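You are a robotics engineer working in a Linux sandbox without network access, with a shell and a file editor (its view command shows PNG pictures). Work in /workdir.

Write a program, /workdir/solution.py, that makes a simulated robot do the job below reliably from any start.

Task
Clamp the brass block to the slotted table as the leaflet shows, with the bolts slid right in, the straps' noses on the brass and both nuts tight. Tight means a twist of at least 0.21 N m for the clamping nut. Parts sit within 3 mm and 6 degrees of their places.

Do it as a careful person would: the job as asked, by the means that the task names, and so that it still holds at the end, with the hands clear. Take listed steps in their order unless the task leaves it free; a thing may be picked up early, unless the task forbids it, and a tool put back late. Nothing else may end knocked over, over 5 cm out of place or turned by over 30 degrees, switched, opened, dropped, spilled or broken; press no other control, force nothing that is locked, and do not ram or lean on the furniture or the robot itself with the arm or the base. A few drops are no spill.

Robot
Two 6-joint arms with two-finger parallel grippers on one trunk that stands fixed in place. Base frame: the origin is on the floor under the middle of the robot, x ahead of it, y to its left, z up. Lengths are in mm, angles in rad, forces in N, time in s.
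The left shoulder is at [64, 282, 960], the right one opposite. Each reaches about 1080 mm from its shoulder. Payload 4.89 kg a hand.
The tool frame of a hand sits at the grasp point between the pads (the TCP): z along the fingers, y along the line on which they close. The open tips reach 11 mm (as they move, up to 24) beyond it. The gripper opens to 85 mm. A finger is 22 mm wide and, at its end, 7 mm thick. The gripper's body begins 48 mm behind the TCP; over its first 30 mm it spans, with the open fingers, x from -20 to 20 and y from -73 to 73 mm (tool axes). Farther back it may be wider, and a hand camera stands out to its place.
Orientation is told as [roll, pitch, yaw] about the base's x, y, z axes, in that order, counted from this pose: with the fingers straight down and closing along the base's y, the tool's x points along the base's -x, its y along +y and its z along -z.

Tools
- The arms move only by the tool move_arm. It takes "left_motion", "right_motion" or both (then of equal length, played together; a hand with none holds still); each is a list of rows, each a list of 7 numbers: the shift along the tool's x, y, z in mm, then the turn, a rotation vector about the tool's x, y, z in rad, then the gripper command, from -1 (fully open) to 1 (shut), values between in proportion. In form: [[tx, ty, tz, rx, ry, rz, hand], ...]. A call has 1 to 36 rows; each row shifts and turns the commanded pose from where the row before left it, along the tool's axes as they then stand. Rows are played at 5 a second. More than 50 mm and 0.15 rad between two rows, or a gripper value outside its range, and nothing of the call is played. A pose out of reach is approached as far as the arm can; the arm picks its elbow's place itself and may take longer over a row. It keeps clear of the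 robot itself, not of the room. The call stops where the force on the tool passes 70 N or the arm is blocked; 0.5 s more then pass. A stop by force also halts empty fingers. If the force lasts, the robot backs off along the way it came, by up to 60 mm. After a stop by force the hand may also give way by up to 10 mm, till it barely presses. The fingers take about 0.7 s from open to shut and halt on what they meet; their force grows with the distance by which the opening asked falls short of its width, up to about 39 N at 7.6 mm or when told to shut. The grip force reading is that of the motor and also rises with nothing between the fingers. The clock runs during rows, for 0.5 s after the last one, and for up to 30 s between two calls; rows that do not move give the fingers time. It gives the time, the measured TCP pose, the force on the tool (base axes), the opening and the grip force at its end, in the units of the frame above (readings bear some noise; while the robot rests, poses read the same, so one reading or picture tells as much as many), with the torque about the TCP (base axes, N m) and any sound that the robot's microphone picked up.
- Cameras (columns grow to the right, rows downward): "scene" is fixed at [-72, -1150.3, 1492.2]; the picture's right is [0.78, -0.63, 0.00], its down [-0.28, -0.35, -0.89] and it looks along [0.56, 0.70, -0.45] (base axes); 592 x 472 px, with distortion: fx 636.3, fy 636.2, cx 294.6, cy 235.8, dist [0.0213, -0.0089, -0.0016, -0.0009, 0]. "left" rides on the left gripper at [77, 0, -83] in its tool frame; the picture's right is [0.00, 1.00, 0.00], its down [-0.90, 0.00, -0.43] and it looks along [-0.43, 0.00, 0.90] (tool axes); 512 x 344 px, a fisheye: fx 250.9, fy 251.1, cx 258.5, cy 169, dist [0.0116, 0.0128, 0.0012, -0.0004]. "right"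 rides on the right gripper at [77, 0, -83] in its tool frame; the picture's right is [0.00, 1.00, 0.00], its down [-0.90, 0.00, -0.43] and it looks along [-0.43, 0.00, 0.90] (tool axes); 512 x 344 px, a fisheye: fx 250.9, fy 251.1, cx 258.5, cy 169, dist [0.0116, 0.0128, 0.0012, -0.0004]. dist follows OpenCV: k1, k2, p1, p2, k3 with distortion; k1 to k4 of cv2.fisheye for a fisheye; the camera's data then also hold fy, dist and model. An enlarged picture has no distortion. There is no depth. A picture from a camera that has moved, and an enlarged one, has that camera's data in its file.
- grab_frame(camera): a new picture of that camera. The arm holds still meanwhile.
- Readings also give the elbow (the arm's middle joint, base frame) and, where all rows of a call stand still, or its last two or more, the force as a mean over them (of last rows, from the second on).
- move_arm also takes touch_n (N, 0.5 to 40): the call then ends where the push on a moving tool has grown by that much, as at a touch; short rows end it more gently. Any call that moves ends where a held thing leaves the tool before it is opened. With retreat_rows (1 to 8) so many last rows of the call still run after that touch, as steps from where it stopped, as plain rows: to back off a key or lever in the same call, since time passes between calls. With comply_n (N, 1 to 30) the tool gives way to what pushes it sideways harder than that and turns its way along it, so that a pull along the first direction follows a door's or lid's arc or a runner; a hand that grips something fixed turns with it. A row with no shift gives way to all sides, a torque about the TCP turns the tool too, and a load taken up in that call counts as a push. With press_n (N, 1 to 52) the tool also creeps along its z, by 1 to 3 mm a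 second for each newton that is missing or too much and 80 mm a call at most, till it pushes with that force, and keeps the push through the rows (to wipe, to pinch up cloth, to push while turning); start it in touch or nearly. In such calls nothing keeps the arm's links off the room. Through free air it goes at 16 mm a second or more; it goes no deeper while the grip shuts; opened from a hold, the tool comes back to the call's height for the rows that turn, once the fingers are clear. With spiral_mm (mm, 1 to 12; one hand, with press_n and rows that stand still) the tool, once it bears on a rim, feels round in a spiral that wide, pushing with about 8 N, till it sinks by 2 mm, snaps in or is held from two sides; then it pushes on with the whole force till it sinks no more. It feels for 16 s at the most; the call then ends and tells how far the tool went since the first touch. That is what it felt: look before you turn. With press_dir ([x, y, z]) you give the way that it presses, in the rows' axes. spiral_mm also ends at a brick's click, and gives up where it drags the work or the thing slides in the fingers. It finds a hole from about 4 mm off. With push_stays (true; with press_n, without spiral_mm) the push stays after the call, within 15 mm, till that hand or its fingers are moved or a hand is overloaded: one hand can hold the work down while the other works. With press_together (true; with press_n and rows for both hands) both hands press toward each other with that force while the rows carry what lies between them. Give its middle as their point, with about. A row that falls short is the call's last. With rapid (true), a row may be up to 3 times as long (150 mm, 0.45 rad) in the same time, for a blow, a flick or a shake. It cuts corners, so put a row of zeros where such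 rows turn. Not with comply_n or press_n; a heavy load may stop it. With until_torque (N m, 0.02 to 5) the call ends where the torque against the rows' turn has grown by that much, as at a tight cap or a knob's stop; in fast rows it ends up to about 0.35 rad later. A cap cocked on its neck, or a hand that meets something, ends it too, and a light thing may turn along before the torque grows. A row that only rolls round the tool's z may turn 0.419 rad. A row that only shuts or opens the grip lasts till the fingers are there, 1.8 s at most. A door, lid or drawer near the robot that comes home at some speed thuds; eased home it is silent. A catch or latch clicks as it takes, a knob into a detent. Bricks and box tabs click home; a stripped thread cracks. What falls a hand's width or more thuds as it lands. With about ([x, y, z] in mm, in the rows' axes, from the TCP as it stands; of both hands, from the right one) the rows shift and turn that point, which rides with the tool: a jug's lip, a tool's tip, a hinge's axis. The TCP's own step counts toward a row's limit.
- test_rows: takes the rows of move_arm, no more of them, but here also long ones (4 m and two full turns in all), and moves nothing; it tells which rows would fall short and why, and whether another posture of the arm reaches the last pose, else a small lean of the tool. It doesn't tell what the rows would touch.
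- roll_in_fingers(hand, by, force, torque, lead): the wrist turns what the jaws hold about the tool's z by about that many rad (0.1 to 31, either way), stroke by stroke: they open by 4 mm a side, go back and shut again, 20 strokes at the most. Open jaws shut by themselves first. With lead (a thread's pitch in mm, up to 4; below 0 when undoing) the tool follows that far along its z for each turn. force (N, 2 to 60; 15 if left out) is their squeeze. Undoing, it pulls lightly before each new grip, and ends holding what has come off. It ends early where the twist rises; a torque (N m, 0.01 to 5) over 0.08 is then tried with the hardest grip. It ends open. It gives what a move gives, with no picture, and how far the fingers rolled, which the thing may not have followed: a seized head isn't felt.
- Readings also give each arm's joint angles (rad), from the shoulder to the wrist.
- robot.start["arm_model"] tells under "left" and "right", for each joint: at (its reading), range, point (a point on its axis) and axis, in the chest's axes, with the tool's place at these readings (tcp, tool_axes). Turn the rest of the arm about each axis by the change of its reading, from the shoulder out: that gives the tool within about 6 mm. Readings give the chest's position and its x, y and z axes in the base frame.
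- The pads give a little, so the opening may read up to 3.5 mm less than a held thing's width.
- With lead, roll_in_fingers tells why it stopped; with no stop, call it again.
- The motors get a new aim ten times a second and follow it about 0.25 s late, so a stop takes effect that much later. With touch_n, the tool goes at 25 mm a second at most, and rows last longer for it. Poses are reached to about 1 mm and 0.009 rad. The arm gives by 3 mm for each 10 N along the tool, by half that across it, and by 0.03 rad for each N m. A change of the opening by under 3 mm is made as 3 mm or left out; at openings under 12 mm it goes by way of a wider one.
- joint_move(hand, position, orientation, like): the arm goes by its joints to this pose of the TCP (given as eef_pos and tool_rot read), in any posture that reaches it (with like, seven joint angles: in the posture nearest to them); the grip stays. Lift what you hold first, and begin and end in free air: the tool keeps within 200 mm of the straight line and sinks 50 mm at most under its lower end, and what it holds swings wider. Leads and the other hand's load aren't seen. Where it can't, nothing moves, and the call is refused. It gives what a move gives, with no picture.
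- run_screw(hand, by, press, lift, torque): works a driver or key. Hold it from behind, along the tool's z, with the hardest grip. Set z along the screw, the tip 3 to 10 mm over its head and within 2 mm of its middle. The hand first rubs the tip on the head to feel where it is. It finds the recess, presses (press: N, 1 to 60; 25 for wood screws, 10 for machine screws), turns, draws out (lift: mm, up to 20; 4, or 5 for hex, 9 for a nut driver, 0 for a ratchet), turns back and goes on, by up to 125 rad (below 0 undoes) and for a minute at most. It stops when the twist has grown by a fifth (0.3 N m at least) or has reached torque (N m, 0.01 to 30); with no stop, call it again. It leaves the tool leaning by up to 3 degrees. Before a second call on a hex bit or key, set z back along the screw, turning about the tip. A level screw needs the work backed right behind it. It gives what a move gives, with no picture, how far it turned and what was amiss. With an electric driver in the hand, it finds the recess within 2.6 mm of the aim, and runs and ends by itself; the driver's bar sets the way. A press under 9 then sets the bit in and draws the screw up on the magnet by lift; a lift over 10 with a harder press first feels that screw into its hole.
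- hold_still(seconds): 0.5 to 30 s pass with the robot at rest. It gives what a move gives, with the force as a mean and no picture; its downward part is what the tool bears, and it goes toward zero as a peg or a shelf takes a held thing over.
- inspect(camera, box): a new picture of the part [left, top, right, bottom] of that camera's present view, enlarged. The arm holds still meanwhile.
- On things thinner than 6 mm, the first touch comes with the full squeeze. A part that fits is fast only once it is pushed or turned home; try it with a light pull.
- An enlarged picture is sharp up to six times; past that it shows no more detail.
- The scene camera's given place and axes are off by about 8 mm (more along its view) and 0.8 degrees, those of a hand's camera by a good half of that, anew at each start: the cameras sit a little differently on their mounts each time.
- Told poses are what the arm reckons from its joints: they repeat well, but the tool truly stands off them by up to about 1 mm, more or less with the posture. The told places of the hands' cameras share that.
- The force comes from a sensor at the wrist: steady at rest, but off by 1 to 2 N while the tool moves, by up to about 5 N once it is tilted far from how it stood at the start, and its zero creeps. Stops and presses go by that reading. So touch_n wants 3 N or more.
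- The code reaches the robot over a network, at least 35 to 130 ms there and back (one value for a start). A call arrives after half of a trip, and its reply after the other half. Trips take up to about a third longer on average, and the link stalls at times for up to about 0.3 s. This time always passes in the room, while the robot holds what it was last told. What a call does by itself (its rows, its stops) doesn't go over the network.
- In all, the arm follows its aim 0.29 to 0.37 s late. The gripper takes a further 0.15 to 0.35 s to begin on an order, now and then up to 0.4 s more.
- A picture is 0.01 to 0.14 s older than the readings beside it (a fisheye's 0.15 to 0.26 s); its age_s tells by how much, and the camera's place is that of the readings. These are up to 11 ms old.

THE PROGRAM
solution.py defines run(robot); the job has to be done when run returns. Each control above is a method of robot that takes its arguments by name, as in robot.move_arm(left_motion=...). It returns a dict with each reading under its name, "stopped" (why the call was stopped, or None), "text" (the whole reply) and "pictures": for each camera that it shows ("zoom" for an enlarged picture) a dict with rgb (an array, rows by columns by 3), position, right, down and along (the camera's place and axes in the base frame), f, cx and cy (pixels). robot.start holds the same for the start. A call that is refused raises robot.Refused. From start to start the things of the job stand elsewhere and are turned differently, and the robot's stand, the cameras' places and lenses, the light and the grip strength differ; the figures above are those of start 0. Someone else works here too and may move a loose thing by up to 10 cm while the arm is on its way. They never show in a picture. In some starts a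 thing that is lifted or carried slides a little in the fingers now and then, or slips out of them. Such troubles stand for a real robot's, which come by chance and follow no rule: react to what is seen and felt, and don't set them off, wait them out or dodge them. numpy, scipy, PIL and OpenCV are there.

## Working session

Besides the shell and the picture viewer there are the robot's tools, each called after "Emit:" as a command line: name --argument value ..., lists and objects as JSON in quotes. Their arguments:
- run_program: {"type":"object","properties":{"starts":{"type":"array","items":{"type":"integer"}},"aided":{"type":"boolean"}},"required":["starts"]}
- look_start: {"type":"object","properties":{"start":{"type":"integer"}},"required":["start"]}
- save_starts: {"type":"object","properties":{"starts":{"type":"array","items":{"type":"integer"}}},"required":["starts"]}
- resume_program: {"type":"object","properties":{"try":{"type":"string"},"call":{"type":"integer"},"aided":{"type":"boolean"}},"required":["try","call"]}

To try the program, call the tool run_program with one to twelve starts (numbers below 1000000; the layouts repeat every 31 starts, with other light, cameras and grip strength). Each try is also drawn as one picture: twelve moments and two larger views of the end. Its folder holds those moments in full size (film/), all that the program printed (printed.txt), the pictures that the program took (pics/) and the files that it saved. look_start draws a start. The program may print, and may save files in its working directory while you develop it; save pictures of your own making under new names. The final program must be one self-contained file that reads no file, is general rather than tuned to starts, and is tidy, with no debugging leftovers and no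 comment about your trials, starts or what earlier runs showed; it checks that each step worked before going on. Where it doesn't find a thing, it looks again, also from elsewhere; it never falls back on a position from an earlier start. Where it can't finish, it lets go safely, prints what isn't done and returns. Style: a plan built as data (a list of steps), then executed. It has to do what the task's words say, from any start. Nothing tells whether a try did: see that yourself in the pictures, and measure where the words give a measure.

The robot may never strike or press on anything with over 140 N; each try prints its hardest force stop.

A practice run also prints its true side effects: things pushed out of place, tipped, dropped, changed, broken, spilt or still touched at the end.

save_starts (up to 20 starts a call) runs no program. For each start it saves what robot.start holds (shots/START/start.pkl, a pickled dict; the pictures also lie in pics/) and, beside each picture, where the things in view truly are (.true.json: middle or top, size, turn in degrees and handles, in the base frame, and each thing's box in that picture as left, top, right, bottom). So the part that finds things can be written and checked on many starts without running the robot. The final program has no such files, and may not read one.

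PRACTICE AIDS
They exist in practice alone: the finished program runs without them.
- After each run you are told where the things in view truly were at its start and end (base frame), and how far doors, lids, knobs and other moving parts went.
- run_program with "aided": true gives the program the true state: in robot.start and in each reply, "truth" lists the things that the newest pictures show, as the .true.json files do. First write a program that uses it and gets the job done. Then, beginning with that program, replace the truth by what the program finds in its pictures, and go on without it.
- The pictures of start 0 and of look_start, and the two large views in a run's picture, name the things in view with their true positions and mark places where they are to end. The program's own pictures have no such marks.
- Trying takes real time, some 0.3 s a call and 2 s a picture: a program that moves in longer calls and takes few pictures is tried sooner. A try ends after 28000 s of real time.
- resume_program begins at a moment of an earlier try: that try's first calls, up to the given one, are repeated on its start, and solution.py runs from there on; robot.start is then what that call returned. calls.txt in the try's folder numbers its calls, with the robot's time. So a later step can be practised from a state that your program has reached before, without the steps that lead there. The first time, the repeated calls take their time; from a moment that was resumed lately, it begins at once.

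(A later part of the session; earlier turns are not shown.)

```bash
cd /workdir && cat src/00_head.py src/10_shapes.py
```

```text
"""Clamps the brass block to the slotted table, in the order that the leaflet shows.

The parts are found by fitting their outlines to the pictures of the hand cameras. Each one is
fetched (set down and taken afresh where it lies badly or too far away), measured in the fingers,
put in by touch and checked by sight. Lengths are in mm, angles in rad, poses are 4 x 4 matrices.
"""
import itertools
from collections import namedtuple

import cv2
import numpy as np
from scipy.spatial import ConvexHull
from scipy.spatial.transform import Rotation

X, Y, Z = np.eye(3)


class Trouble(Exception):
    """A step did not go as it should."""


# ------------------------------------------------------------------ geometry

def unit(v):
    return v / np.maximum(np.linalg.norm(v, axis=-1, keepdims=True), 1e-12)


def spin(rotvec):
    return Rotation.from_rotvec(rotvec).as_matrix()


def rotvec(R):
    return Rotation.from_matrix(R).as_rotvec()


def pose(R=np.eye(3), p=(0, 0, 0)):
    T = np.eye(4)
    T[:3, :3], T[:3, 3] = R, p
    return T


def inv(T):
    return pose(T[:3, :3].T, -T[:3, :3].T @ T[:3, 3])


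def apply(T, points):
    return np.asarray(points, float) @ T[:3, :3].T + T[:3, 3]


def shifted(T, by):
    return pose(T[:3, :3], T[:3, 3] + by)


def nudged(T, step):
    """T shifted by step[:3] and turned about its own origin by step[3:], both in base axes."""
    return pose(spin(step[3:]) @ T[:3, :3], T[:3, 3] + step[:3])


def offset(A, B):
    """The step that takes A to B."""
    return np.r_[B[:3, 3] - A[:3, 3], rotvec(B[:3, :3] @ A[:3, :3].T)]


def angle(a, b):
    return float(np.arccos(np.clip(unit(a) @ unit(b), -1, 1)))


def aligning(a, b):
    """The least turn that takes direction a to direction b."""
    axis = np.cross(a, b)
    if np.linalg.norm(axis) < 1e-9:
        axis = np.cross(a, X if abs(unit(a)[0]) < 0.9 else Y)
    return spin(unit(axis) * angle(a, b))


def wrapped(a):
    return (a + np.pi) % (2 * np.pi) - np.pi


def heading(v):
    return float(np.arctan2(v[1], v[0]))


def level(a):
    return np.array([np.cos(a), np.sin(a), 0.0])


def box(xs, ys, zs):
    return np.array(list(itertools.product(xs, ys, zs)), float)


def circle(r, z, x=0.0, sides=24):
    a = np.arange(sides) * 2 * np.pi / sides
    return np.c_[x + r * np.cos(a), r * np.sin(a), np.full(sides, float(z))]


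def lathe(profile, x=0.0, sides=24):
    return np.vstack([circle(r, z, x, sides) for r, z in profile])


class Solid:
    """A convex body, given by its corners."""

    def __init__(self, corners):
        self.hull = ConvexHull(corners)
        self.corners = self.hull.points[self.hull.vertices]
        self.planes = np.unique(self.hull.equations.round(5) + 0.0, axis=0)
        self.middle = self.corners.mean(0)
        self.radius = np.linalg.norm(self.corners - self.middle, axis=1).max()

    def edges(self):
        hull = self.hull
        for i, neighbours in enumerate(hull.neighbors):
            for j in neighbours:
                n, m = hull.equations[i, :3], hull.equations[j, :3]
                if j > i and n @ m < 0.99999:
                    a, b = np.intersect1d(hull.simplices[i], hull.simplices[j])
                    yield hull.points[a], hull.points[b], n, m

    def outside(self, points):
        """How far outside the points are, at least; below 0 inside."""
        return (points @ self.planes[:, :3].T + self.planes[:, 3]).max(-1)

    def hides(self, points, eye, margin):
        """Which points the body, grown by margin, hides from the eye."""
        ray = eye - points
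        length = np.linalg.norm(ray, axis=1)
        ray = ray / length[:, None]
        hidden = np.zeros(len(points), bool)
        near = np.linalg.norm(np.cross(self.middle - points, ray), axis=1) < self.radius + 2 * abs(margin)
        if near.any():
            rate = ray[near] @ self.planes[:, :3].T
            rate[np.abs(rate) < 1e-9] = 1e-9
            t = (margin - self.planes[:, 3] - points[near] @ self.planes[:, :3].T) / rate
            enter = np.where(rate < 0, t, 0.3).max(1)
            leave = np.where(rate > 0, t, np.inf).min(1)
            hidden[near] = (np.maximum(enter, 0.3) < leave) & (enter < length[near])
        return hidden


class Shape:
    """A body made of convex solids, with points along the edges that show in pictures.

    An edge is (end, end, normal, normal); it shows where one of its two faces does, and on a
    rounded surface only as the outline.
    """

    def __init__(self, solids, edges, spacing):
        self.solids = solids
        self.corners = np.vstack([s.corners for s in solids])
        self.middle = (self.corners.min(0) + self.corners.max(0)) / 2
        self.radius = np.linalg.norm(self.corners - self.middle, axis=1).max()
        rows = []
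        for a, b, n, m in edges:
            a, b = np.asarray(a, float), np.asarray(b, float)
            count = max(1, round(np.linalg.norm(b - a) / spacing))
            rows += [np.r_[a + (b - a) * (k + 0.5) / count, unit(b - a), n, m] for k in range(count)]
        rows = np.array(rows).reshape(-1, 4, 3)
        self.points, self.tangents, self.first, self.second = rows.transpose(1, 0, 2)
        bend = (self.first * self.second).sum(1)
        self.rounded = (bend > 0.95) & (bend < 0.99999)

    def hides(self, points, eye, margin):
        return np.any([s.hides(points, eye, margin) for s in self.solids], axis=0)

    def showing(self, eye):
        """Indices of the edge points that show to an eye given in the shape's own frame."""
        ray = unit(eye - self.points)
        a, b = (self.first * ray).sum(1), (self.second * ray).sum(1)
        facing = np.where(self.rounded, a * b < 0, np.maximum(a, b) > 0.06)
        index = np.flatnonzero(facing & (np.abs((self.tangents * ray).sum(1)) < 0.97))
        return index[~self.hides(self.points[index], eye, -0.12)]

    def outside(self, points):
        return np.min([s.outside(points) for s in self.solids], axis=0)


def drawn(corners, normal=Z, closed=True):
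    """The edges of a figure that lies in one face."""
    pairs = list(zip(corners, list(corners[1:]) + [corners[0]]))
    return [(a, b, normal, normal) for a, b in (pairs if closed else pairs[:-1])]


def oblong(x0, x1, y0, y1, z):
    return [(x0, y0, z), (x1, y0, z), (x1, y1, z), (x0, y1, z)]


def edges_of(*solids):
    return [edge for solid in solids for edge in solid.edges()]


# ------------------------------------------------------------------ the things of the job

TABLE_HEIGHT, SLOT_DEPTH, BOARD_HEIGHT = 26.0, 11.7, 9.0
NEST_FLOOR, PACK_HEIGHT, STRAP_HEIGHT = 10.7, 24.7, 9.9
BOLT_LENGTH, NUT_COLLAR, NUT_HEIGHT = 59.0, 4.0, 13.0
MARK_ALONG, MARK_ACROSS = 82.0, 21.0


def table_shape():
    """Origin in the middle of the top, x along the slot."""
    end, side, pocket, mouth, slot, stop = 126.8, 49.9, 97.0, 12.9, 5.4, 39.1
    solids = [Solid(box((-end, end), (-side, side), (-TABLE_HEIGHT, -SLOT_DEPTH))),
              Solid(box((-stop, stop), (-side, side), (-TABLE_HEIGHT, 0)))]
    edges = []
    for s in (1, -1):
        pin = Solid(lathe([(3, 0), (3, 6.6), (1.6, 8)], 24 * s))
        solids += [pin, Solid(box((-end, end), (mouth * s, side * s), (-TABLE_HEIGHT, 0))),
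                   Solid(box((-pocket, pocket), (slot * s, side * s), (-4, 0)))]
        rim = [(end, side), (end, mouth), (pocket, mouth), (pocket, slot), (stop, slot), (stop, -slot),
               (pocket, -slot), (pocket, -mouth), (end, -mouth), (end, -side), (-end, -side)]
        edges += edges_of(pin) + drawn([(x * s, y * s, 0) for x, y in rim], closed=False)
        edges.append(((end * s, -mouth, -SLOT_DEPTH), (end * s, mouth, -SLOT_DEPTH), Z, Z))
        for t in (1, -1):
            x, y = MARK_ALONG * s, MARK_ACROSS * t
            edges += drawn(oblong(x - 10, x + 10, y - 2.5, y + 2.5, 0))
    return Shape(solids, edges, 2.0)


def board_shape():
    """Origin in the middle of the top; two pairs of rails stand on it."""
    rails = [Solid(box((x - 11, x + 11), (y - 3.3, y + 3.3), (0, 5))) for x in (62, 128) for y in (50, 70)]
    slab = Solid(box((-170, 170), (-92, 92), (-BOARD_HEIGHT, 0)))
    return Shape([slab] + rails, drawn(oblong(-170, 170, -92, 92, 0)) + edges_of(*rails), 3.0)


def leaflet_shape():
    """Origin at the sheet's lower corner nearest the table, x towards its back."""
    wedge = Solid(np.vstack([box((0, 193), (0, -420), (0,)), box((135, 141), (0, -420), (265,))]))
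    sheet = [(0, -420, 3), (0, 0, 3), (134, 0, 265), (134, -420, 265)]
    return Shape([wedge], drawn(sheet, unit(np.array([-2.0, 0, 1])), closed=False), 5.0)


def bolt_shape():
    """Origin under the head, which slides along x and is bevelled for that."""
    head = Solid(np.vstack([box((-8, 8), (-10.7, 10.7), (0, 7.5)), box((-11, 11), (-8.7, 8.7), (0, 5.95))]))
    shank = Solid(lathe([(3.95, 7.5), (3.95, BOLT_LENGTH - 1.5), (3, BOLT_LENGTH)]))
    return Shape([head, shank], edges_of(head, shank), 1.2)


def plate_shape():
    solids = [Solid(box((-38, 38), (-27, 27), (0, NEST_FLOOR)))]
    edges = edges_of(Solid(box((-38, 38), (-27, 27), (0, 14.7))))
    edges += drawn(oblong(-32.55, 32.55, -22.55, 22.55, NEST_FLOOR))
    for s in (1, -1):
        solids += [Solid(box((32.55 * s, 38 * s), (-27, 27), (0, 14.2))),
                   Solid(box((-38, 38), (22.55 * s, 27 * s), (0, 14.2)))]
        edges += drawn(circle(3.33, NEST_FLOOR, 24 * s, 16)) + drawn(circle(3.33, 0, 24 * s, 16), -Z)
    return Shape(solids, edges, 1.6)


def brass_shape():
    block = Solid(box((-31.8, 31.8), (-21.8, 21.8), (-6.85, 6.85)))
    return Shape([block], edges_of(block), 1.6)


def heel_shape():
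    """Origin under the body, from where the tenon, which runs along x, stands out."""
    body = Solid(box((-9.87, 9.87), (-14.85, 14.85), (0, 24.6)))
    tenon = Solid(box((-8, 8), (-5.15, 5.15), (-4.1, 0)))
    return Shape([body, tenon], edges_of(body, tenon), 1.1)


def strap_shape():
    """Origin under the hole, the nose towards x."""
    bar = Solid(np.vstack([box((-37.9, 14.2), (-11.9, 11.9), (0, 9.8)), box((28.9,), (-8, 8), (0, 3.9))]))
    return Shape([bar], edges_of(bar) + drawn(circle(4.42, 9.8)) + drawn(circle(4.42, 0), -Z), 1.4)


def nut_shape():
    """Origin under the collar on which the knurled wheel stands."""
    wheel = Solid(lathe([(14.2, NUT_COLLAR), (14.75, NUT_COLLAR + 0.6), (14.75, NUT_HEIGHT - 0.6),
                         (14.2, NUT_HEIGHT)], sides=48))
    collar = Solid(lathe([(8, 0), (8, NUT_COLLAR)]))
    rings = drawn(circle(14.4, NUT_HEIGHT, sides=48)) + drawn(circle(4.42, NUT_HEIGHT))
    flank = edges_of(Solid(lathe([(14.7, NUT_COLLAR + 0.3), (14.7, NUT_HEIGHT - 0.3)], sides=48)))
    flank = [edge for edge in flank if min(edge[0][2], edge[1][2]) < NUT_HEIGHT - 1]
    return Shape([wheel, collar], rings + flank + edges_of(collar) + drawn(circle(4.42, 0), -Z), 1.4)


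# name; shape; colour; how many; turns about z that look alike; the directions in it that can point up,
# the proper one first; how far it may lean on an edge; the point and the (axis, width) pairs to grip it
# by; and how far past that point the fingertips may go
Kind = namedtuple("Kind", "name shape colour count alike rests lean grip_point grips depths")


def round_grips(width):
    return [(level(a), width) for a in np.radians(np.arange(0, 180, 15))]


TABLE, BOARD, LEAFLET = table_shape(), board_shape(), leaflet_shape()
BOLT = Kind("slot bolt", bolt_shape(), "black", 2, 2,
            [Z] + [unit(v - 0.115 * Z) for v in (X, Y)], 0.2, (0, 0, 30), round_grips(7.9), (12, 6, 2, 0, -2))
PLATE = Kind("nest plate", plate_shape(), "blue", 1, 2,
             [Z, Y, -Z], 0.25, (0, 0, 7.3), [(Y, 54), (X, 76)], (4.5, 2.5, 0.5, -1.5))
BRASS = Kind("brass block", brass_shape(), "brass", 1, 2,
             [Z, Y], 0.25, (0, 0, 0), [(Y, 44), (X, 64)], (4, 1.5, 0, -1.5))
HEEL = Kind("heel block", heel_shape(), "red", 2, 2,
            [Z, X, Y, -Z], 0.4, (0, 0, 12.3), [(Y, 30), (X, 20)], (6, 3, 0, -3))
STRAP = Kind("strap clamp", strap_shape(), "black", 2, 1,
             [Z, Y, -Y, -Z], 0.2, (-7, 0, 4.9), [(Y, 24), (X, 67), (Z, 10)], (3, 1.5, 0))
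NUT = Kind("clamping nut", nut_shape(), "steel", 2, 24,
           [Z, X, -Z], 0.85, (0, 0, 8.5), round_grips(29) + [(Z, 13)], (5.5, 3.5, 1.5, 0, -1.5))
KINDS = (PLATE, HEEL, BRASS, STRAP, NUT, BOLT)


def fingertip(gap):
    """How far the tips stand beyond the TCP at this opening."""
    return float(np.interp(gap, (0, 17, 30.5, 42.4, 51.3, 64.5, 85.3), (24.1, 24.2, 23.6, 22.4, 20.9, 17.8, 11)))


def hand_shape(gap):
    """What the hand hides from its own camera."""
    tip, inner = fingertip(gap), gap / 2 - 0.3
    solids = [Solid(box((-20, 20), (-45, 45), (-120, -48)))]
    for s in (1, -1):
        solids += [Solid(box((-11.5, 11.5), (inner * s, (inner + 8.5) * s), (tip - 40, tip + 0.5))),
                   Solid(box((-8.5, 8.5), (inner * s, (inner + 15) * s), (tip - 40, tip - 5))),
                   Solid(np.vstack([box((-17, 17), (inner * s, (inner + 33) * s), (tip - 37, tip - 55)),
                                    box((-20, 20), (5 * s, 76 * s), (-90,))]))]
    return Shape(solids, [], 1.0)
```

```bash
cd /workdir && cat src/20_vision.py src/30_arm.py src/99_survey.py
```

```text
# ------------------------------------------------------------------ fitting outlines to pictures

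Fit = namedtuple("Fit", "T score")
Matches = namedtuple("Matches", "points normals pixels weights")


class View:
    """An undistorted picture, its camera's pose and the bodies that may stand in the way."""

    def __init__(self, picture, T, screens=()):
        self.rgb = np.asarray(picture["rgb"], np.float32)
        self.f = picture["f"]
        self.centre = np.array([picture["cx"], picture["cy"]])
        self.T = T
        self.screens = list(screens)
        self.smoothed = {}

    @property
    def eye(self):
        return self.T[:3, 3]

    def project(self, points):
        local = (points - self.eye) @ self.T[:3, :3]
        return self.f * local[..., :2] / np.maximum(local[..., 2:], 1.0) + self.centre

    def rays(self, pixels):
        flat = (np.asarray(pixels, float) - self.centre) / self.f
        return np.concatenate([flat, np.ones_like(flat[..., :1])], -1) @ self.T[:3, :3].T

    def at_height(self, pixels, z):
        rays = self.rays(pixels)
        return self.eye + rays * (z - self.eye[2]) / rays[..., 2:]

    def scale(self, point):
        """Pixels to the mm at that point."""
        return self.f / max((point - self.eye) @ self.T[:3, 2], 1.0)

    def blurred(self, sigma):
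        if sigma not in self.smoothed:
            self.smoothed[sigma] = cv2.GaussianBlur(self.rgb, (0, 0), sigma)
        return self.smoothed[sigma]

    def colours(self, pixels, sigma=1.0):
        grid = np.asarray(pixels, np.float32)
        flat = grid.reshape(-1, grid.shape[-2], 2)
        found = cv2.remap(self.blurred(sigma), flat, None, cv2.INTER_LINEAR, borderMode=cv2.BORDER_REPLICATE)
        return found.reshape(grid.shape[:-1] + (3,))

    def sees(self, points, screens=()):
        pixels = self.project(points)
        clear = ((pixels > 4) & (pixels < np.array(self.rgb.shape[1::-1]) - 5)).all(1)
        for shape, T in self.screens + list(screens):
            if clear.any():
                back = inv(T)
                clear[clear] = ~shape.hides(apply(back, points[clear]), apply(back, self.eye), 0.7)
        return clear

    def outline(self, shape, T, screens=()):
        """The shape's edge points that show here: their places, pixels and normals in the picture."""
        index = shape.showing(apply(inv(T), self.eye))
        points = apply(T, shape.points[index])
        clear = self.sees(points, screens)
        points, tangents = points[clear], shape.tangents[index[clear]] @ T[:3, :3].T
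        pixels = self.project(points)
        along = unit(self.project(points + 0.1 * tangents) - pixels)
        return points, pixels, np.c_[-along[:, 1], along[:, 0]]

    def contrast(self, pixels, normals, steps, sigma):
        """How sharply the colour changes across the edge, at steps along its normal; 1 is plain to see."""
        along = np.c_[normals[:, 1], -normals[:, 0]]
        line = pixels[:, None] + steps[None, :, None] * normals[:, None]
        profile = np.mean([self.colours(line + k * sigma * along[:, None], sigma) for k in (-2, 0, 2)], axis=0)
        slope = np.linalg.norm(np.gradient(profile, steps, axis=1), axis=2) * np.hypot(sigma, 0.8)
        return slope / (1.6 + 0.02 * profile.mean(2).min(1, keepdims=True))

    def match(self, shape, T, reach, screens=()):
        """For each edge point the picture's likeliest edge within reach (mm) of it."""
        points, pixels, normals = self.outline(shape, T, screens)
        if len(points) < 4:
            return None
        span = max(reach * self.scale(points.mean(0)), 2.5)
        sigma = 1.0 if span < 9 else 2.0
        steps = np.linspace(-span, span, 2 * int(np.ceil(span / (0.7 * sigma))) + 1)
        contrast = self.contrast(pixels, normals, steps, sigma)
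        before, here, after = contrast[:, :-2], contrast[:, 1:-1], contrast[:, 2:]
        merit = np.where((here >= before) & (here > after), here / (here + 2.5), 0)
        best = (merit * np.exp(-1.2 * (steps[1:-1] / span) ** 2)).argmax(1)
        each = np.arange(len(points)), best
        fine = 0.5 * (before - after)[each] / np.minimum((before - 2 * here + after)[each], -1e-6)
        shift = steps[best + 1] + np.clip(fine, -0.5, 0.5) * (steps[1] - steps[0])
        weights = np.where(merit[each] > 0, here[each] ** 2 / (here[each] ** 2 + 2.0), 0)
        return Matches(points, normals, pixels + shift[:, None] * normals, weights)

    def misfit(self, points, found):
        """How far (mm) each point lies off its edge, and the direction in which moving it helps."""
        local = (points - self.eye) @ self.T[:3, :3]
        gradient = np.c_[found.normals, -(found.normals * local[:, :2]).sum(1) / local[:, 2]]
        size = np.linalg.norm(gradient, axis=1)
        miss = ((found.pixels - self.project(points)) * found.normals).sum(1) * local[:, 2] / self.f
        return miss / size, gradient / size[:, None] @ self.T[:3, :3].T


def agreement(shape, T, views, screens=()):
    """The share of the shape's outline that the pictures confirm."""
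    good = total = 0.0
    for view in views:
        found = view.match(shape, T, 1.2, screens)
        if found:
            miss, _ = view.misfit(found.points, found)
            slack = 0.3 + 0.7 / view.scale(T[:3, 3])
            good += (found.weights * np.exp(-(miss / slack) ** 2)).sum()
            total += len(miss)
    return good / (total + 5)


def refine(shape, T, views, reaches=(3, 2, 1.2, 0.8), prior=None, screens=()):
    """Moves the shape till its edges lie on those of the pictures.

    prior is (pose, axes, spreads): where it is believed to be, and how surely along and about these axes.
    """
    believed, axes, spreads = prior or (T, np.eye(3), (20, 20, 20, 0.5, 0.5, 0.5))
    stiffness = np.kron(np.eye(2), axes.T) / np.array(spreads, float)[:, None]
    for reach in reaches:
        back = inv(T)
        matched = [(view, view.match(shape, T, reach, screens)) for view in views]
        matched = [(view, found, apply(back, found.points)) for view, found in matched if found]
        for width in (1.0, 0.5, 0.3):
            H = stiffness.T @ stiffness
            b = H @ offset(T, believed)
            for view, found, own in matched:
                points = apply(T, own)
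                miss, gradient = view.misfit(points, found)
                J = np.c_[gradient, np.cross(points - T[:3, 3], gradient)]
                noise = 0.25 + 0.15 * reach + 0.5 / view.scale(T[:3, 3])
                weights = found.weights / (1 + (miss / (width * reach)) ** 2) ** 2 / noise ** 2
                H, b = H + J.T @ (J * weights[:, None]), b + J.T @ (weights * miss)
            T = nudged(T, np.linalg.solve(H, b))
    return Fit(T, agreement(shape, T, views, screens))


# ------------------------------------------------------------------ room to move

class Terrain:
    """The height of whatever stands on the bench, on a grid of 1 mm."""

    CORNER, SIZE = np.array([350, -1000]), (950, 1700)

    def __init__(self, bench, bodies):
        self.bench = bench
        self.top = np.full(self.SIZE, bench, np.float32)
        for shape, T in bodies:
            for solid in shape.solids:
                self.add(solid, T)
        self.near = cv2.dilate(self.top, np.ones((3, 3), np.uint8))
        self.far = cv2.dilate(self.top, np.ones((21, 21), np.uint8))

    def add(self, solid, T):
        corners = apply(T, solid.corners)
        low, high = self.cell(corners.min(0)), self.cell(corners.max(0)) + 1
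        x, y = np.meshgrid(*(np.arange(low[k], high[k]) + self.CORNER[k] for k in (0, 1)), indexing="ij")
        roof, floor = np.full(x.shape, corners[:, 2].max()), np.full(x.shape, corners[:, 2].min())
        normals = solid.planes[:, :3] @ T[:3, :3].T
        for n, d in zip(normals, solid.planes[:, 3] - normals @ T[:3, 3]):
            z = -(n[0] * x + n[1] * y + d) / (n[2] if abs(n[2]) > 1e-6 else 1e-6)
            roof, floor = (np.minimum(roof, z), floor) if n[2] > -1e-6 else (roof, np.maximum(floor, z))
        patch = self.top[low[0]:high[0], low[1]:high[1]]
        np.maximum(patch, np.where(roof >= floor, roof, self.bench), out=patch)

    def cell(self, points):
        return np.clip(np.rint(points[..., :2] - self.CORNER).astype(int), 0, np.array(self.SIZE) - 1)

    def above(self, points, heights):
        cell = self.cell(points)
        return points[..., 2] - heights[cell[..., 0], cell[..., 1]]

    def room(self, tools, points, heights):
        """For each of the poses, how far the lowest of these points of it stays over the heights."""
        placed = points @ tools[:, :3, :3].transpose(0, 2, 1) + tools[:, None, :3, 3]
        return self.above(placed, heights).min(1)


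def finger_points(width, gap):
    """The fingers' ends in the tool frame, as they shut from gap to width."""
    tip = fingertip(width)
    pad = [(x, tip) for x in (-7, -3.5, 0, 3.5, 7)]
    pad += [(x * s, tip - back) for s in (1, -1) for x, back in ((9.8, 1.2), (11, 4), (11, 9), (11, 16), (11, 26))]
    rib = [(x, tip - back) for x in (-7.5, -2.5, 2.5, 7.5) for back in (6, 14, 26)]
    points = [(x, y, z) for x, z in pad for y in np.linspace(width / 2 + 1, gap / 2 + 7, 4)]
    points += [(x, gap / 2 + y, z) for x, z in rib for y in (10.5, 13.5)]
    return np.vstack([points, np.array(points) * (1, -1, 1)])


def body_points(gap):
    """The rest of the hand with its camera, and the wrist up to its last joint."""
    knuckles = box((-15, 0, 15), np.linspace(-1, 1, 7) * (gap / 2 + 12), (fingertip(gap) - 38,))
    knuckles = knuckles[np.abs(knuckles[:, 1]) > gap / 2 - 1]
    return np.vstack([knuckles, box((-15, 0, 15), np.linspace(-1, 1, 7) * (gap / 2 + 32), (fingertip(gap) - 50,)),
                      box((-20, 0, 20), np.linspace(-1, 1, 9) * (64 + gap / 8), (-70, -95)),
                      box((66, 88), (-20, 0, 20), (-80,)), box((99,), (-20, 0, 20), (-100,)),
                      box((50,), (0,), (-110,)), box((-55, -38), (-18, 0, 18), (-80, -120)),
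                      lathe([(39, z) for z in range(-95, -190, -18)], sides=14),
                      lathe([(48, z) for z in range(-195, -300, -20)], sides=16)])


# ------------------------------------------------------------------ an arm

UPPER_ARM, FOREARM, WRIST_SIDE, WRIST_LINK, HAND_LENGTH = 425.0, 392.2, 133.3, 100.0, 242.0
ROLL_LIMIT, OPEN, SHUT = 2.88, 85.0, 0.0
Posture = namedtuple("Posture", "slack roll wrist wrist_axis")


class Arm:
    """One arm: its reach, the pose that it was last told, its fingers and its camera."""

    def __init__(self, robot, side):
        self.robot, self.side = robot, side
        self.sign = 1 if side == "right" else -1
        self.state = robot.start
        self.base = np.add(self.state["arm_model"][side]["point"][0], self.state["chest position"])
        self.aim, self.opening = self.tool, OPEN
        self.lens = self.state["pictures"][side]
        axes = np.array([self.lens[k] for k in ("right", "down", "along")]).T
        self.mount = inv(self.tool) @ pose(spin(rotvec(axes)), self.lens["position"])
        self.home = pose(np.diag([-1.0, 1, -1]), self.base + (440, 20 * self.sign, 110))

    @property
    def tool(self):
        R = Rotation.from_euler("xyz", self.state[self.side + "_tool_rot"]).as_matrix()
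        return pose(R @ np.diag([-1.0, 1, -1]), self.state[self.side + "_eef_pos"])

    @property
    def gap(self):
        return self.state[self.side + "_finger_gap"]

    @property
    def force(self):
        return np.array(self.state[self.side + "_contact_force"])

    def posture(self, tools):
        """For each pose: the reach to spare, the last joint's angle and where the wrist's first joint is."""
        z = tools[:, :3, 2]
        centre = tools[:, :3, 3] - HAND_LENGTH * z - self.base
        far = np.maximum(np.linalg.norm(centre[:, :2], axis=1), WRIST_SIDE)
        a = np.arctan2(centre[:, 1], centre[:, 0]) - self.sign * np.arcsin(WRIST_SIDE / far)
        across = np.c_[-np.sin(a), np.cos(a), np.zeros(len(a))]
        link = unit(np.cross(z, across))
        wrist = centre - WRIST_LINK * link - self.sign * WRIST_SIDE * across
        slack = UPPER_ARM + FOREARM - np.linalg.norm(wrist, axis=1)
        roll = np.arctan2((tools[:, :3, 1] * link).sum(1), -(tools[:, :3, 0] * link).sum(1))
        return Posture(slack, roll, wrist + self.base, self.sign * across)

    def reaches(self, tools, spare=7.0):
        posture = self.posture(tools)
        return (posture.slack > spare) & (np.abs(posture.roll) < ROLL_LIMIT)

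    def body_room(self, terrain, tools, gap):
        """How far the hand's body and the wrist stay over the terrain, beyond a safe margin."""
        posture = self.posture(tools)
        along = np.arange(-50, 190, 18)[:, None] * posture.wrist_axis[:, None] + posture.wrist[:, None]
        wrist = along[:, :, None] + lathe([(25, -52), (55, -20)], sides=6)
        return np.minimum(terrain.room(tools, body_points(gap), terrain.far) - 6,
                          terrain.above(wrist, terrain.far).min((1, 2)) - 12)

    def between(self, start, end, step=30.0, turn=0.13):
        """Poses from start to end, the last joint going the way that its range allows."""
        ends = np.array([start, end])
        rolls = self.posture(ends).roll
        tip = rotvec(aligning(start[:3, 2], end[:3, 2]))
        swing = max(np.linalg.norm(offset(start, end)[3:]), abs(rolls[1] - rolls[0]) + np.linalg.norm(tip))
        count = int(max(np.linalg.norm(offset(start, end)[:3]) / step, swing / turn)) + 1
        shares = np.arange(1, count + 1) / count
        path = np.array([pose(spin(tip * s) @ start[:3, :3], start[:3, 3] * (1 - s) + end[:3, 3] * s) for s in shares])
        missing = rolls[0] + (rolls[1] - rolls[0]) * shares - self.posture(path).roll
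        return np.array([T @ pose(spin(Z * a)) for T, a in zip(path, missing)])

    def route(self, terrain, end, load=None, clear=10.0):
        """A way from here to end that keeps the hand, and the load (points in the tool frame), clear."""
        path = np.concatenate([[self.aim], self.between(self.aim, end, 10.0, 0.06)])
        gap = min(self.gap, OPEN)
        points = finger_points(gap, gap) if load is None else np.vstack([finger_points(gap, gap), load])
        for _ in range(6):
            room = np.minimum(terrain.room(path, points, terrain.far) - clear, self.body_room(terrain, path, gap))
            lift = np.maximum(-room, 0)
            apart = np.abs(np.arange(len(path))[:, None] - np.arange(len(path)))
            path[:, 2, 3] += (lift - 4.0 * np.maximum(apart - 2, 0)).max(1)
            short = np.maximum(4 - self.posture(path).slack, 0)
            if short.max() < 0.5:
                return np.concatenate([path, [end]])
            path[:, :3, 3] -= (1.3 * short)[:, None] * unit((path[:, :3, 3] - self.base) * (1, 1, 0))
        raise Trouble("there is no clear way within reach")

    def follow(self, path, step=24.0, turn=0.12, still=0, **options):
        """Plays the poses as rows, with some still ones at the end; says why it stopped, if it did."""
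        poses = [self.aim]
        for k, T in enumerate(path):
            onward = offset(poses[-1], path[min(k + 1, len(path) - 1)])
            corner = k + 1 == len(path) or angle(offset(poses[-1], T)[:3], offset(T, path[k + 1])[:3]) > 0.3
            if corner or np.linalg.norm(onward[:3]) > step or np.linalg.norm(onward[3:]) > turn:
                last, move = poses[-1], offset(poses[-1], T)
                count = int(max(np.linalg.norm(move[:3]) / step, np.linalg.norm(move[3:]) / turn) - 1e-6) + 1
                poses += [nudged(last, move * (i + 1) / count) for i in range(count)]
        poses += [poses[-1]] * still
        for first in range(0, len(poses) - 1, 36):
            stopped = self.play(poses[first:first + 37], **options)
            if stopped:
                return stopped
        return None

    def play(self, poses, **options):
        moves = [inv(a) @ b for a, b in zip(poses, poses[1:])]
        command = 1 - 2 * self.opening / OPEN
        rows = [np.r_[m[:3, 3], rotvec(m[:3, :3]), command].tolist() for m in moves]
        self.state = self.robot.move_arm(**{self.side + "_motion": rows}, **options)
        self.aim = poses[-1]
        if self.state["stopped"]:
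            fine = [nudged(a, offset(a, b) * s) for a, b in zip(poses, poses[1:]) for s in np.linspace(0, 1, 12)]
            self.aim = min(fine, key=self.distance)
        if self.distance(self.aim) > 4:
            self.aim = self.tool
        return self.state["stopped"]

    def distance(self, T):
        """How far the tool is from T, with a turn counted at 100 mm."""
        return np.linalg.norm(offset(self.tool, T) * (1, 1, 1, 100, 100, 100))

    def set_fingers(self, opening):
        self.opening = float(np.clip(opening, SHUT, OPEN))
        self.play([self.aim] * 2)
        self.rest()

    def rest(self, seconds=0.5):
        self.state = self.robot.hold_still(seconds=seconds)

    def picture(self, point, radius):
        """An enlarged picture of what lies within radius of the point."""
        tool = self.tool
        x, y, z = apply(inv(tool @ self.mount), point)
        off = max(np.hypot(x, y), 1e-6)
        scale = self.lens["f"] * np.arctan2(off, z) / off
        size = np.array(self.lens["rgb"].shape[1::-1])
        half = np.clip(self.lens["f"] * np.arctan2(radius, np.hypot(off, z)), 42, 160)
        middle = np.clip((self.lens["cx"] + x * scale, self.lens["cy"] + y * scale),
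                         (half, 0.6 * half), size - (half, 0.6 * half))
        corners = np.r_[middle - (half, 0.6 * half), middle + (half, 0.6 * half)]
        zoom = self.robot.inspect(camera=self.side, box=[int(c) for c in corners])["pictures"]["zoom"]
        return View(zoom, tool @ self.mount, [(hand_shape(self.gap), tool)])

    def viewpoint(self, point, distance, tilt, bearing):
        """The pose at which the camera looks at the point from afar, tilt off the vertical towards bearing."""
        along = np.sin(tilt) * level(bearing) - np.cos(tilt) * Z
        right = level(bearing + np.pi / 2)
        return pose(np.c_[right, np.cross(along, right), along], point - distance * along) @ inv(self.mount)


import pickle
def run(robot):
    LOG=[]
    for side,ys in (('right',(-340,-190,-40)),('left',(20,160,300))):
        arm=Arm(robot,side)
        ter=Terrain(780,[])
        for y in ys:
            P=np.array([850,y,790.])
            T=arm.viewpoint(P,400,.5,0)
            st=arm.follow(arm.route(ter,T),still=2)
            print(side,T[:3,3].round(),st,offset(arm.aim,arm.tool).round(3),arm.posture(np.array([T]))[:2],arm.state[side+'_joint angles'])
            v=arm.picture(P-[30,0,0],240)
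            LOG.append((side,v.rgb.astype(np.uint8),v.f,v.centre,v.T,arm.tool,arm.gap))
        arm.follow(arm.route(ter,arm.home),still=2)
    pickle.dump(LOG,open('log.pkl','wb'))
```

```bash
cd /workdir && cat mont.py && python3 - <<'E'
import pickle,numpy as np,cv2
for s in (0,5):
    L=pickle.load(open(f'runs/007_start{s}/log.pkl','rb'))
    ims=[l[1] for l in L]
    print([i.shape for i in ims], L[0][2],L[0][3])
    h=max(i.shape[0] for i in ims)
    ims=[np.pad(i,((0,h-i.shape[0]),(0,0),(0,0))) for i in ims]
    m=np.vstack([np.hstack(ims[:3][::-1]),np.hstack(ims[3:][::-1])])
    cv2.imwrite(f'tmp/sv{s}.png',m[...,::-1])
E
cat shots/0/pics/000_scene.true.json | head -c 3000; ls shots/0/pics; ls runs/007_start0
```

```text
import sys
from PIL import Image
def mont(files,out,cols=3,scale=1):
    ims=[Image.open(f).convert('RGB') for f in files]
    w=max(i.width for i in ims);h=max(i.height for i in ims)
    rows=(len(ims)+cols-1)//cols
    M=Image.new('RGB',(w*cols,h*rows))
    for k,i in enumerate(ims): M.paste(i,((k%cols)*w,(k//cols)*h))
    if scale!=1: M=M.resize((int(M.width*scale),int(M.height*scale)),Image.LANCZOS)
    M.save(out)
if __name__=='__main__':
    mont(sys.argv[4:],sys.argv[1],int(sys.argv[2]),float(sys.argv[3]))
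[(512, 512, 3), (512, 512, 3), (512, 512, 3), (512, 512, 3), (512, 512, 3), (512, 512, 3)] 390.2 [255.8 290. ]
[(512, 512, 3), (512, 512, 3), (512, 512, 3), (512, 512, 3), (512, 512, 3), (512, 512, 3)] 390.1 [258.1 289.1]
{"time_s": 0.0, "things": [{"name": "slotted table", "centre": [800.0, -187.0, 797.0], "size": [254.0, 100.0, 34.0], "yaw": -87.0, "tilt": 0, "foot_top_z": [780.0, 814.0], "box": [286, 217, 374, 277]}, {"name": "nest plate", "centre": [797.0, 267.0, 796.0], "size": [76.0, 54.0, 15.0], "yaw": 127.0, "tilt": 0, "foot_top_z": [789.0, 804.0], "box": [216, 177, 247, 192]}, {"name": "brass block", "centre": [704.0, 296.0, 794.0], "size": [64.0, 44.0, 14.0], "yaw": 180.0, "tilt": 12, "foot_top_z": [780.0, 807.0], "box": [184, 180, 212, 199]}, {"name": "slot bolt", "centre": [807.0, 81.0, 818.0], "size": [22.0, 21.0, 59.0], "yaw": -90.0, "tilt": 0, "foot_top_z": [789.0, 848.0], "box": [268, 187, 278, 210]}, {"name": "heel block", "centre": [884.0, 136.0, 803.0], "size": [20.0, 30.0, 29.0], "yaw": 81.0, "tilt": 0, "foot_top_z": [789.0, 818.0], "box": [278, 183, 291, 196]}, {"name": "strap clamp", "centre": [772.0, 170.0, 794.0], "size": [67.0, 24.0, 10.0], "yaw": 90.0, "tilt": 0, "foot_top_z": [789.0, 799.0], "box": [233, 192, 253, 205]}, {"name": "slot bolt", "centre": [811.0, -6.0, 818.0], "size": [22.0, 21.0, 59.0], "yaw": -85.0, "tilt": 0, "foot_top_z": [789.0, 848.0], "box": [289, 198, 299, 221]}, {"name": "heel block", "centre": [866.0, 15.0, 805.0], "size": [20.0, 30.0, 29.0], "yaw": -90.0, "tilt": 0, "foot_top_z": [790.0, 819.0], "box": [299, 198, 313, 212]}, {"name": "strap clamp", "centre": [842.0, 161.0, 794.0], "size": [67.0, 24.0, 10.0], "yaw": -90.0, "tilt": 0, "foot_top_z": [789.0, 799.0], "box": [257, 189, 277, 200]}, {"name": "clamping nut", "centre":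 [692.0, 110.0, 786.0], "size": [29.0, 29.0, 13.0], "yaw": -43.0, "tilt": 0, "foot_top_z": [780.0, 793.0], "box": [225, 211, 236, 220]}, {"name": "clamping nut", "centre": [691.0, -42.0, 786.0], "size": [29.0, 29.0, 13.0], "yaw": -28.0, "tilt": 0, "foot_top_z": [780.0, 793.0], "box": [258, 233, 270, 242]}, {"name": "clamp set board", "centre": [807.0, 143.0, 787.0], "size": [340.0, 184.0, 14.0], "yaw": -90.0, "tilt": 0, "foot_top_z": [780.0, 794.0], "box": [203, 175, 326, 235]}, {"name": "large screwdriver", "centre": [794.0, 592.0, 792.0], "size": [150.0, 25.0, 23.0], "yaw": -112.0, "tilt": 0, "foot_top_z": [780.0, 803.0], "box": [172, 146, 181, 165]}]}000_left.json
000_left.png
000_left.true.json
000_right.json
000_right.png
000_right.true.json
000_scene.json
000_scene.png
000_scene.true.json
calls.txt
film
film.png
log.pkl
pics
printed.txt
solution.py
```

View /workdir/tmp/sv0.png

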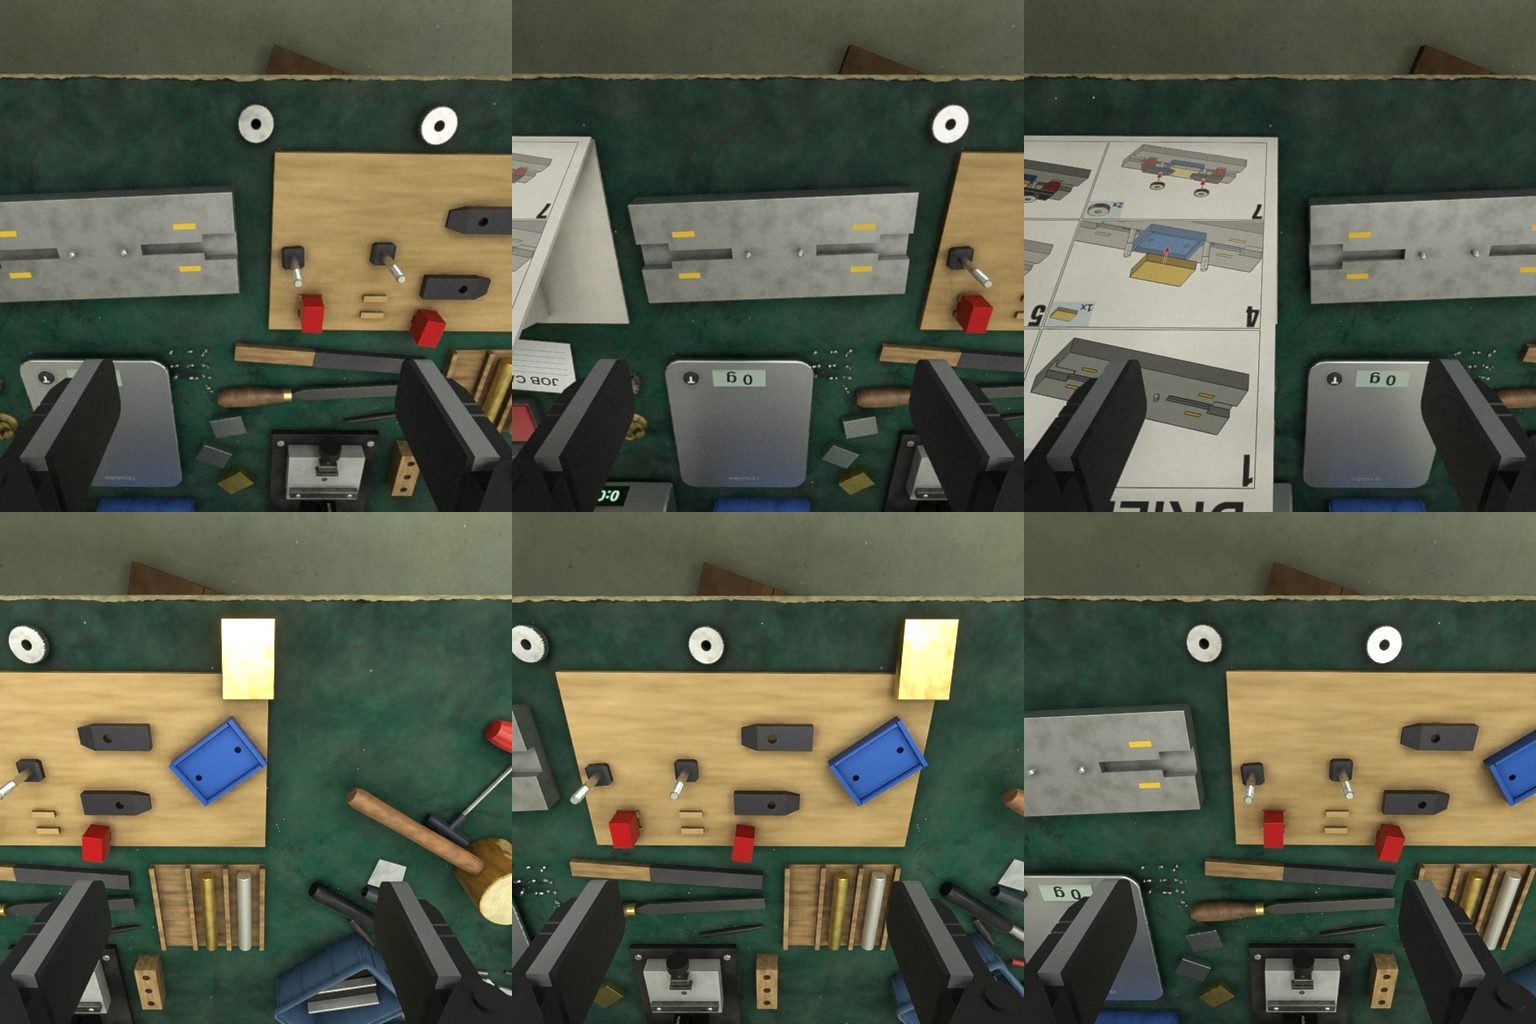

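```bash
cd /workdir && python3 - <<'E'
import pickle,numpy as np,cv2
ims=[]
for s in (2,3,5,6,7,11,13,15,19):
    L=pickle.load(open(f'runs/007_start{s}/log.pkl','rb'))
    ims.append(L[4][1][40:400])
m=np.vstack([np.hstack(ims[k:k+3]) for k in (0,3,6)])
cv2.imwrite('tmp/sv.png',m[...,::-1])
E
```

```text
(no output)
```

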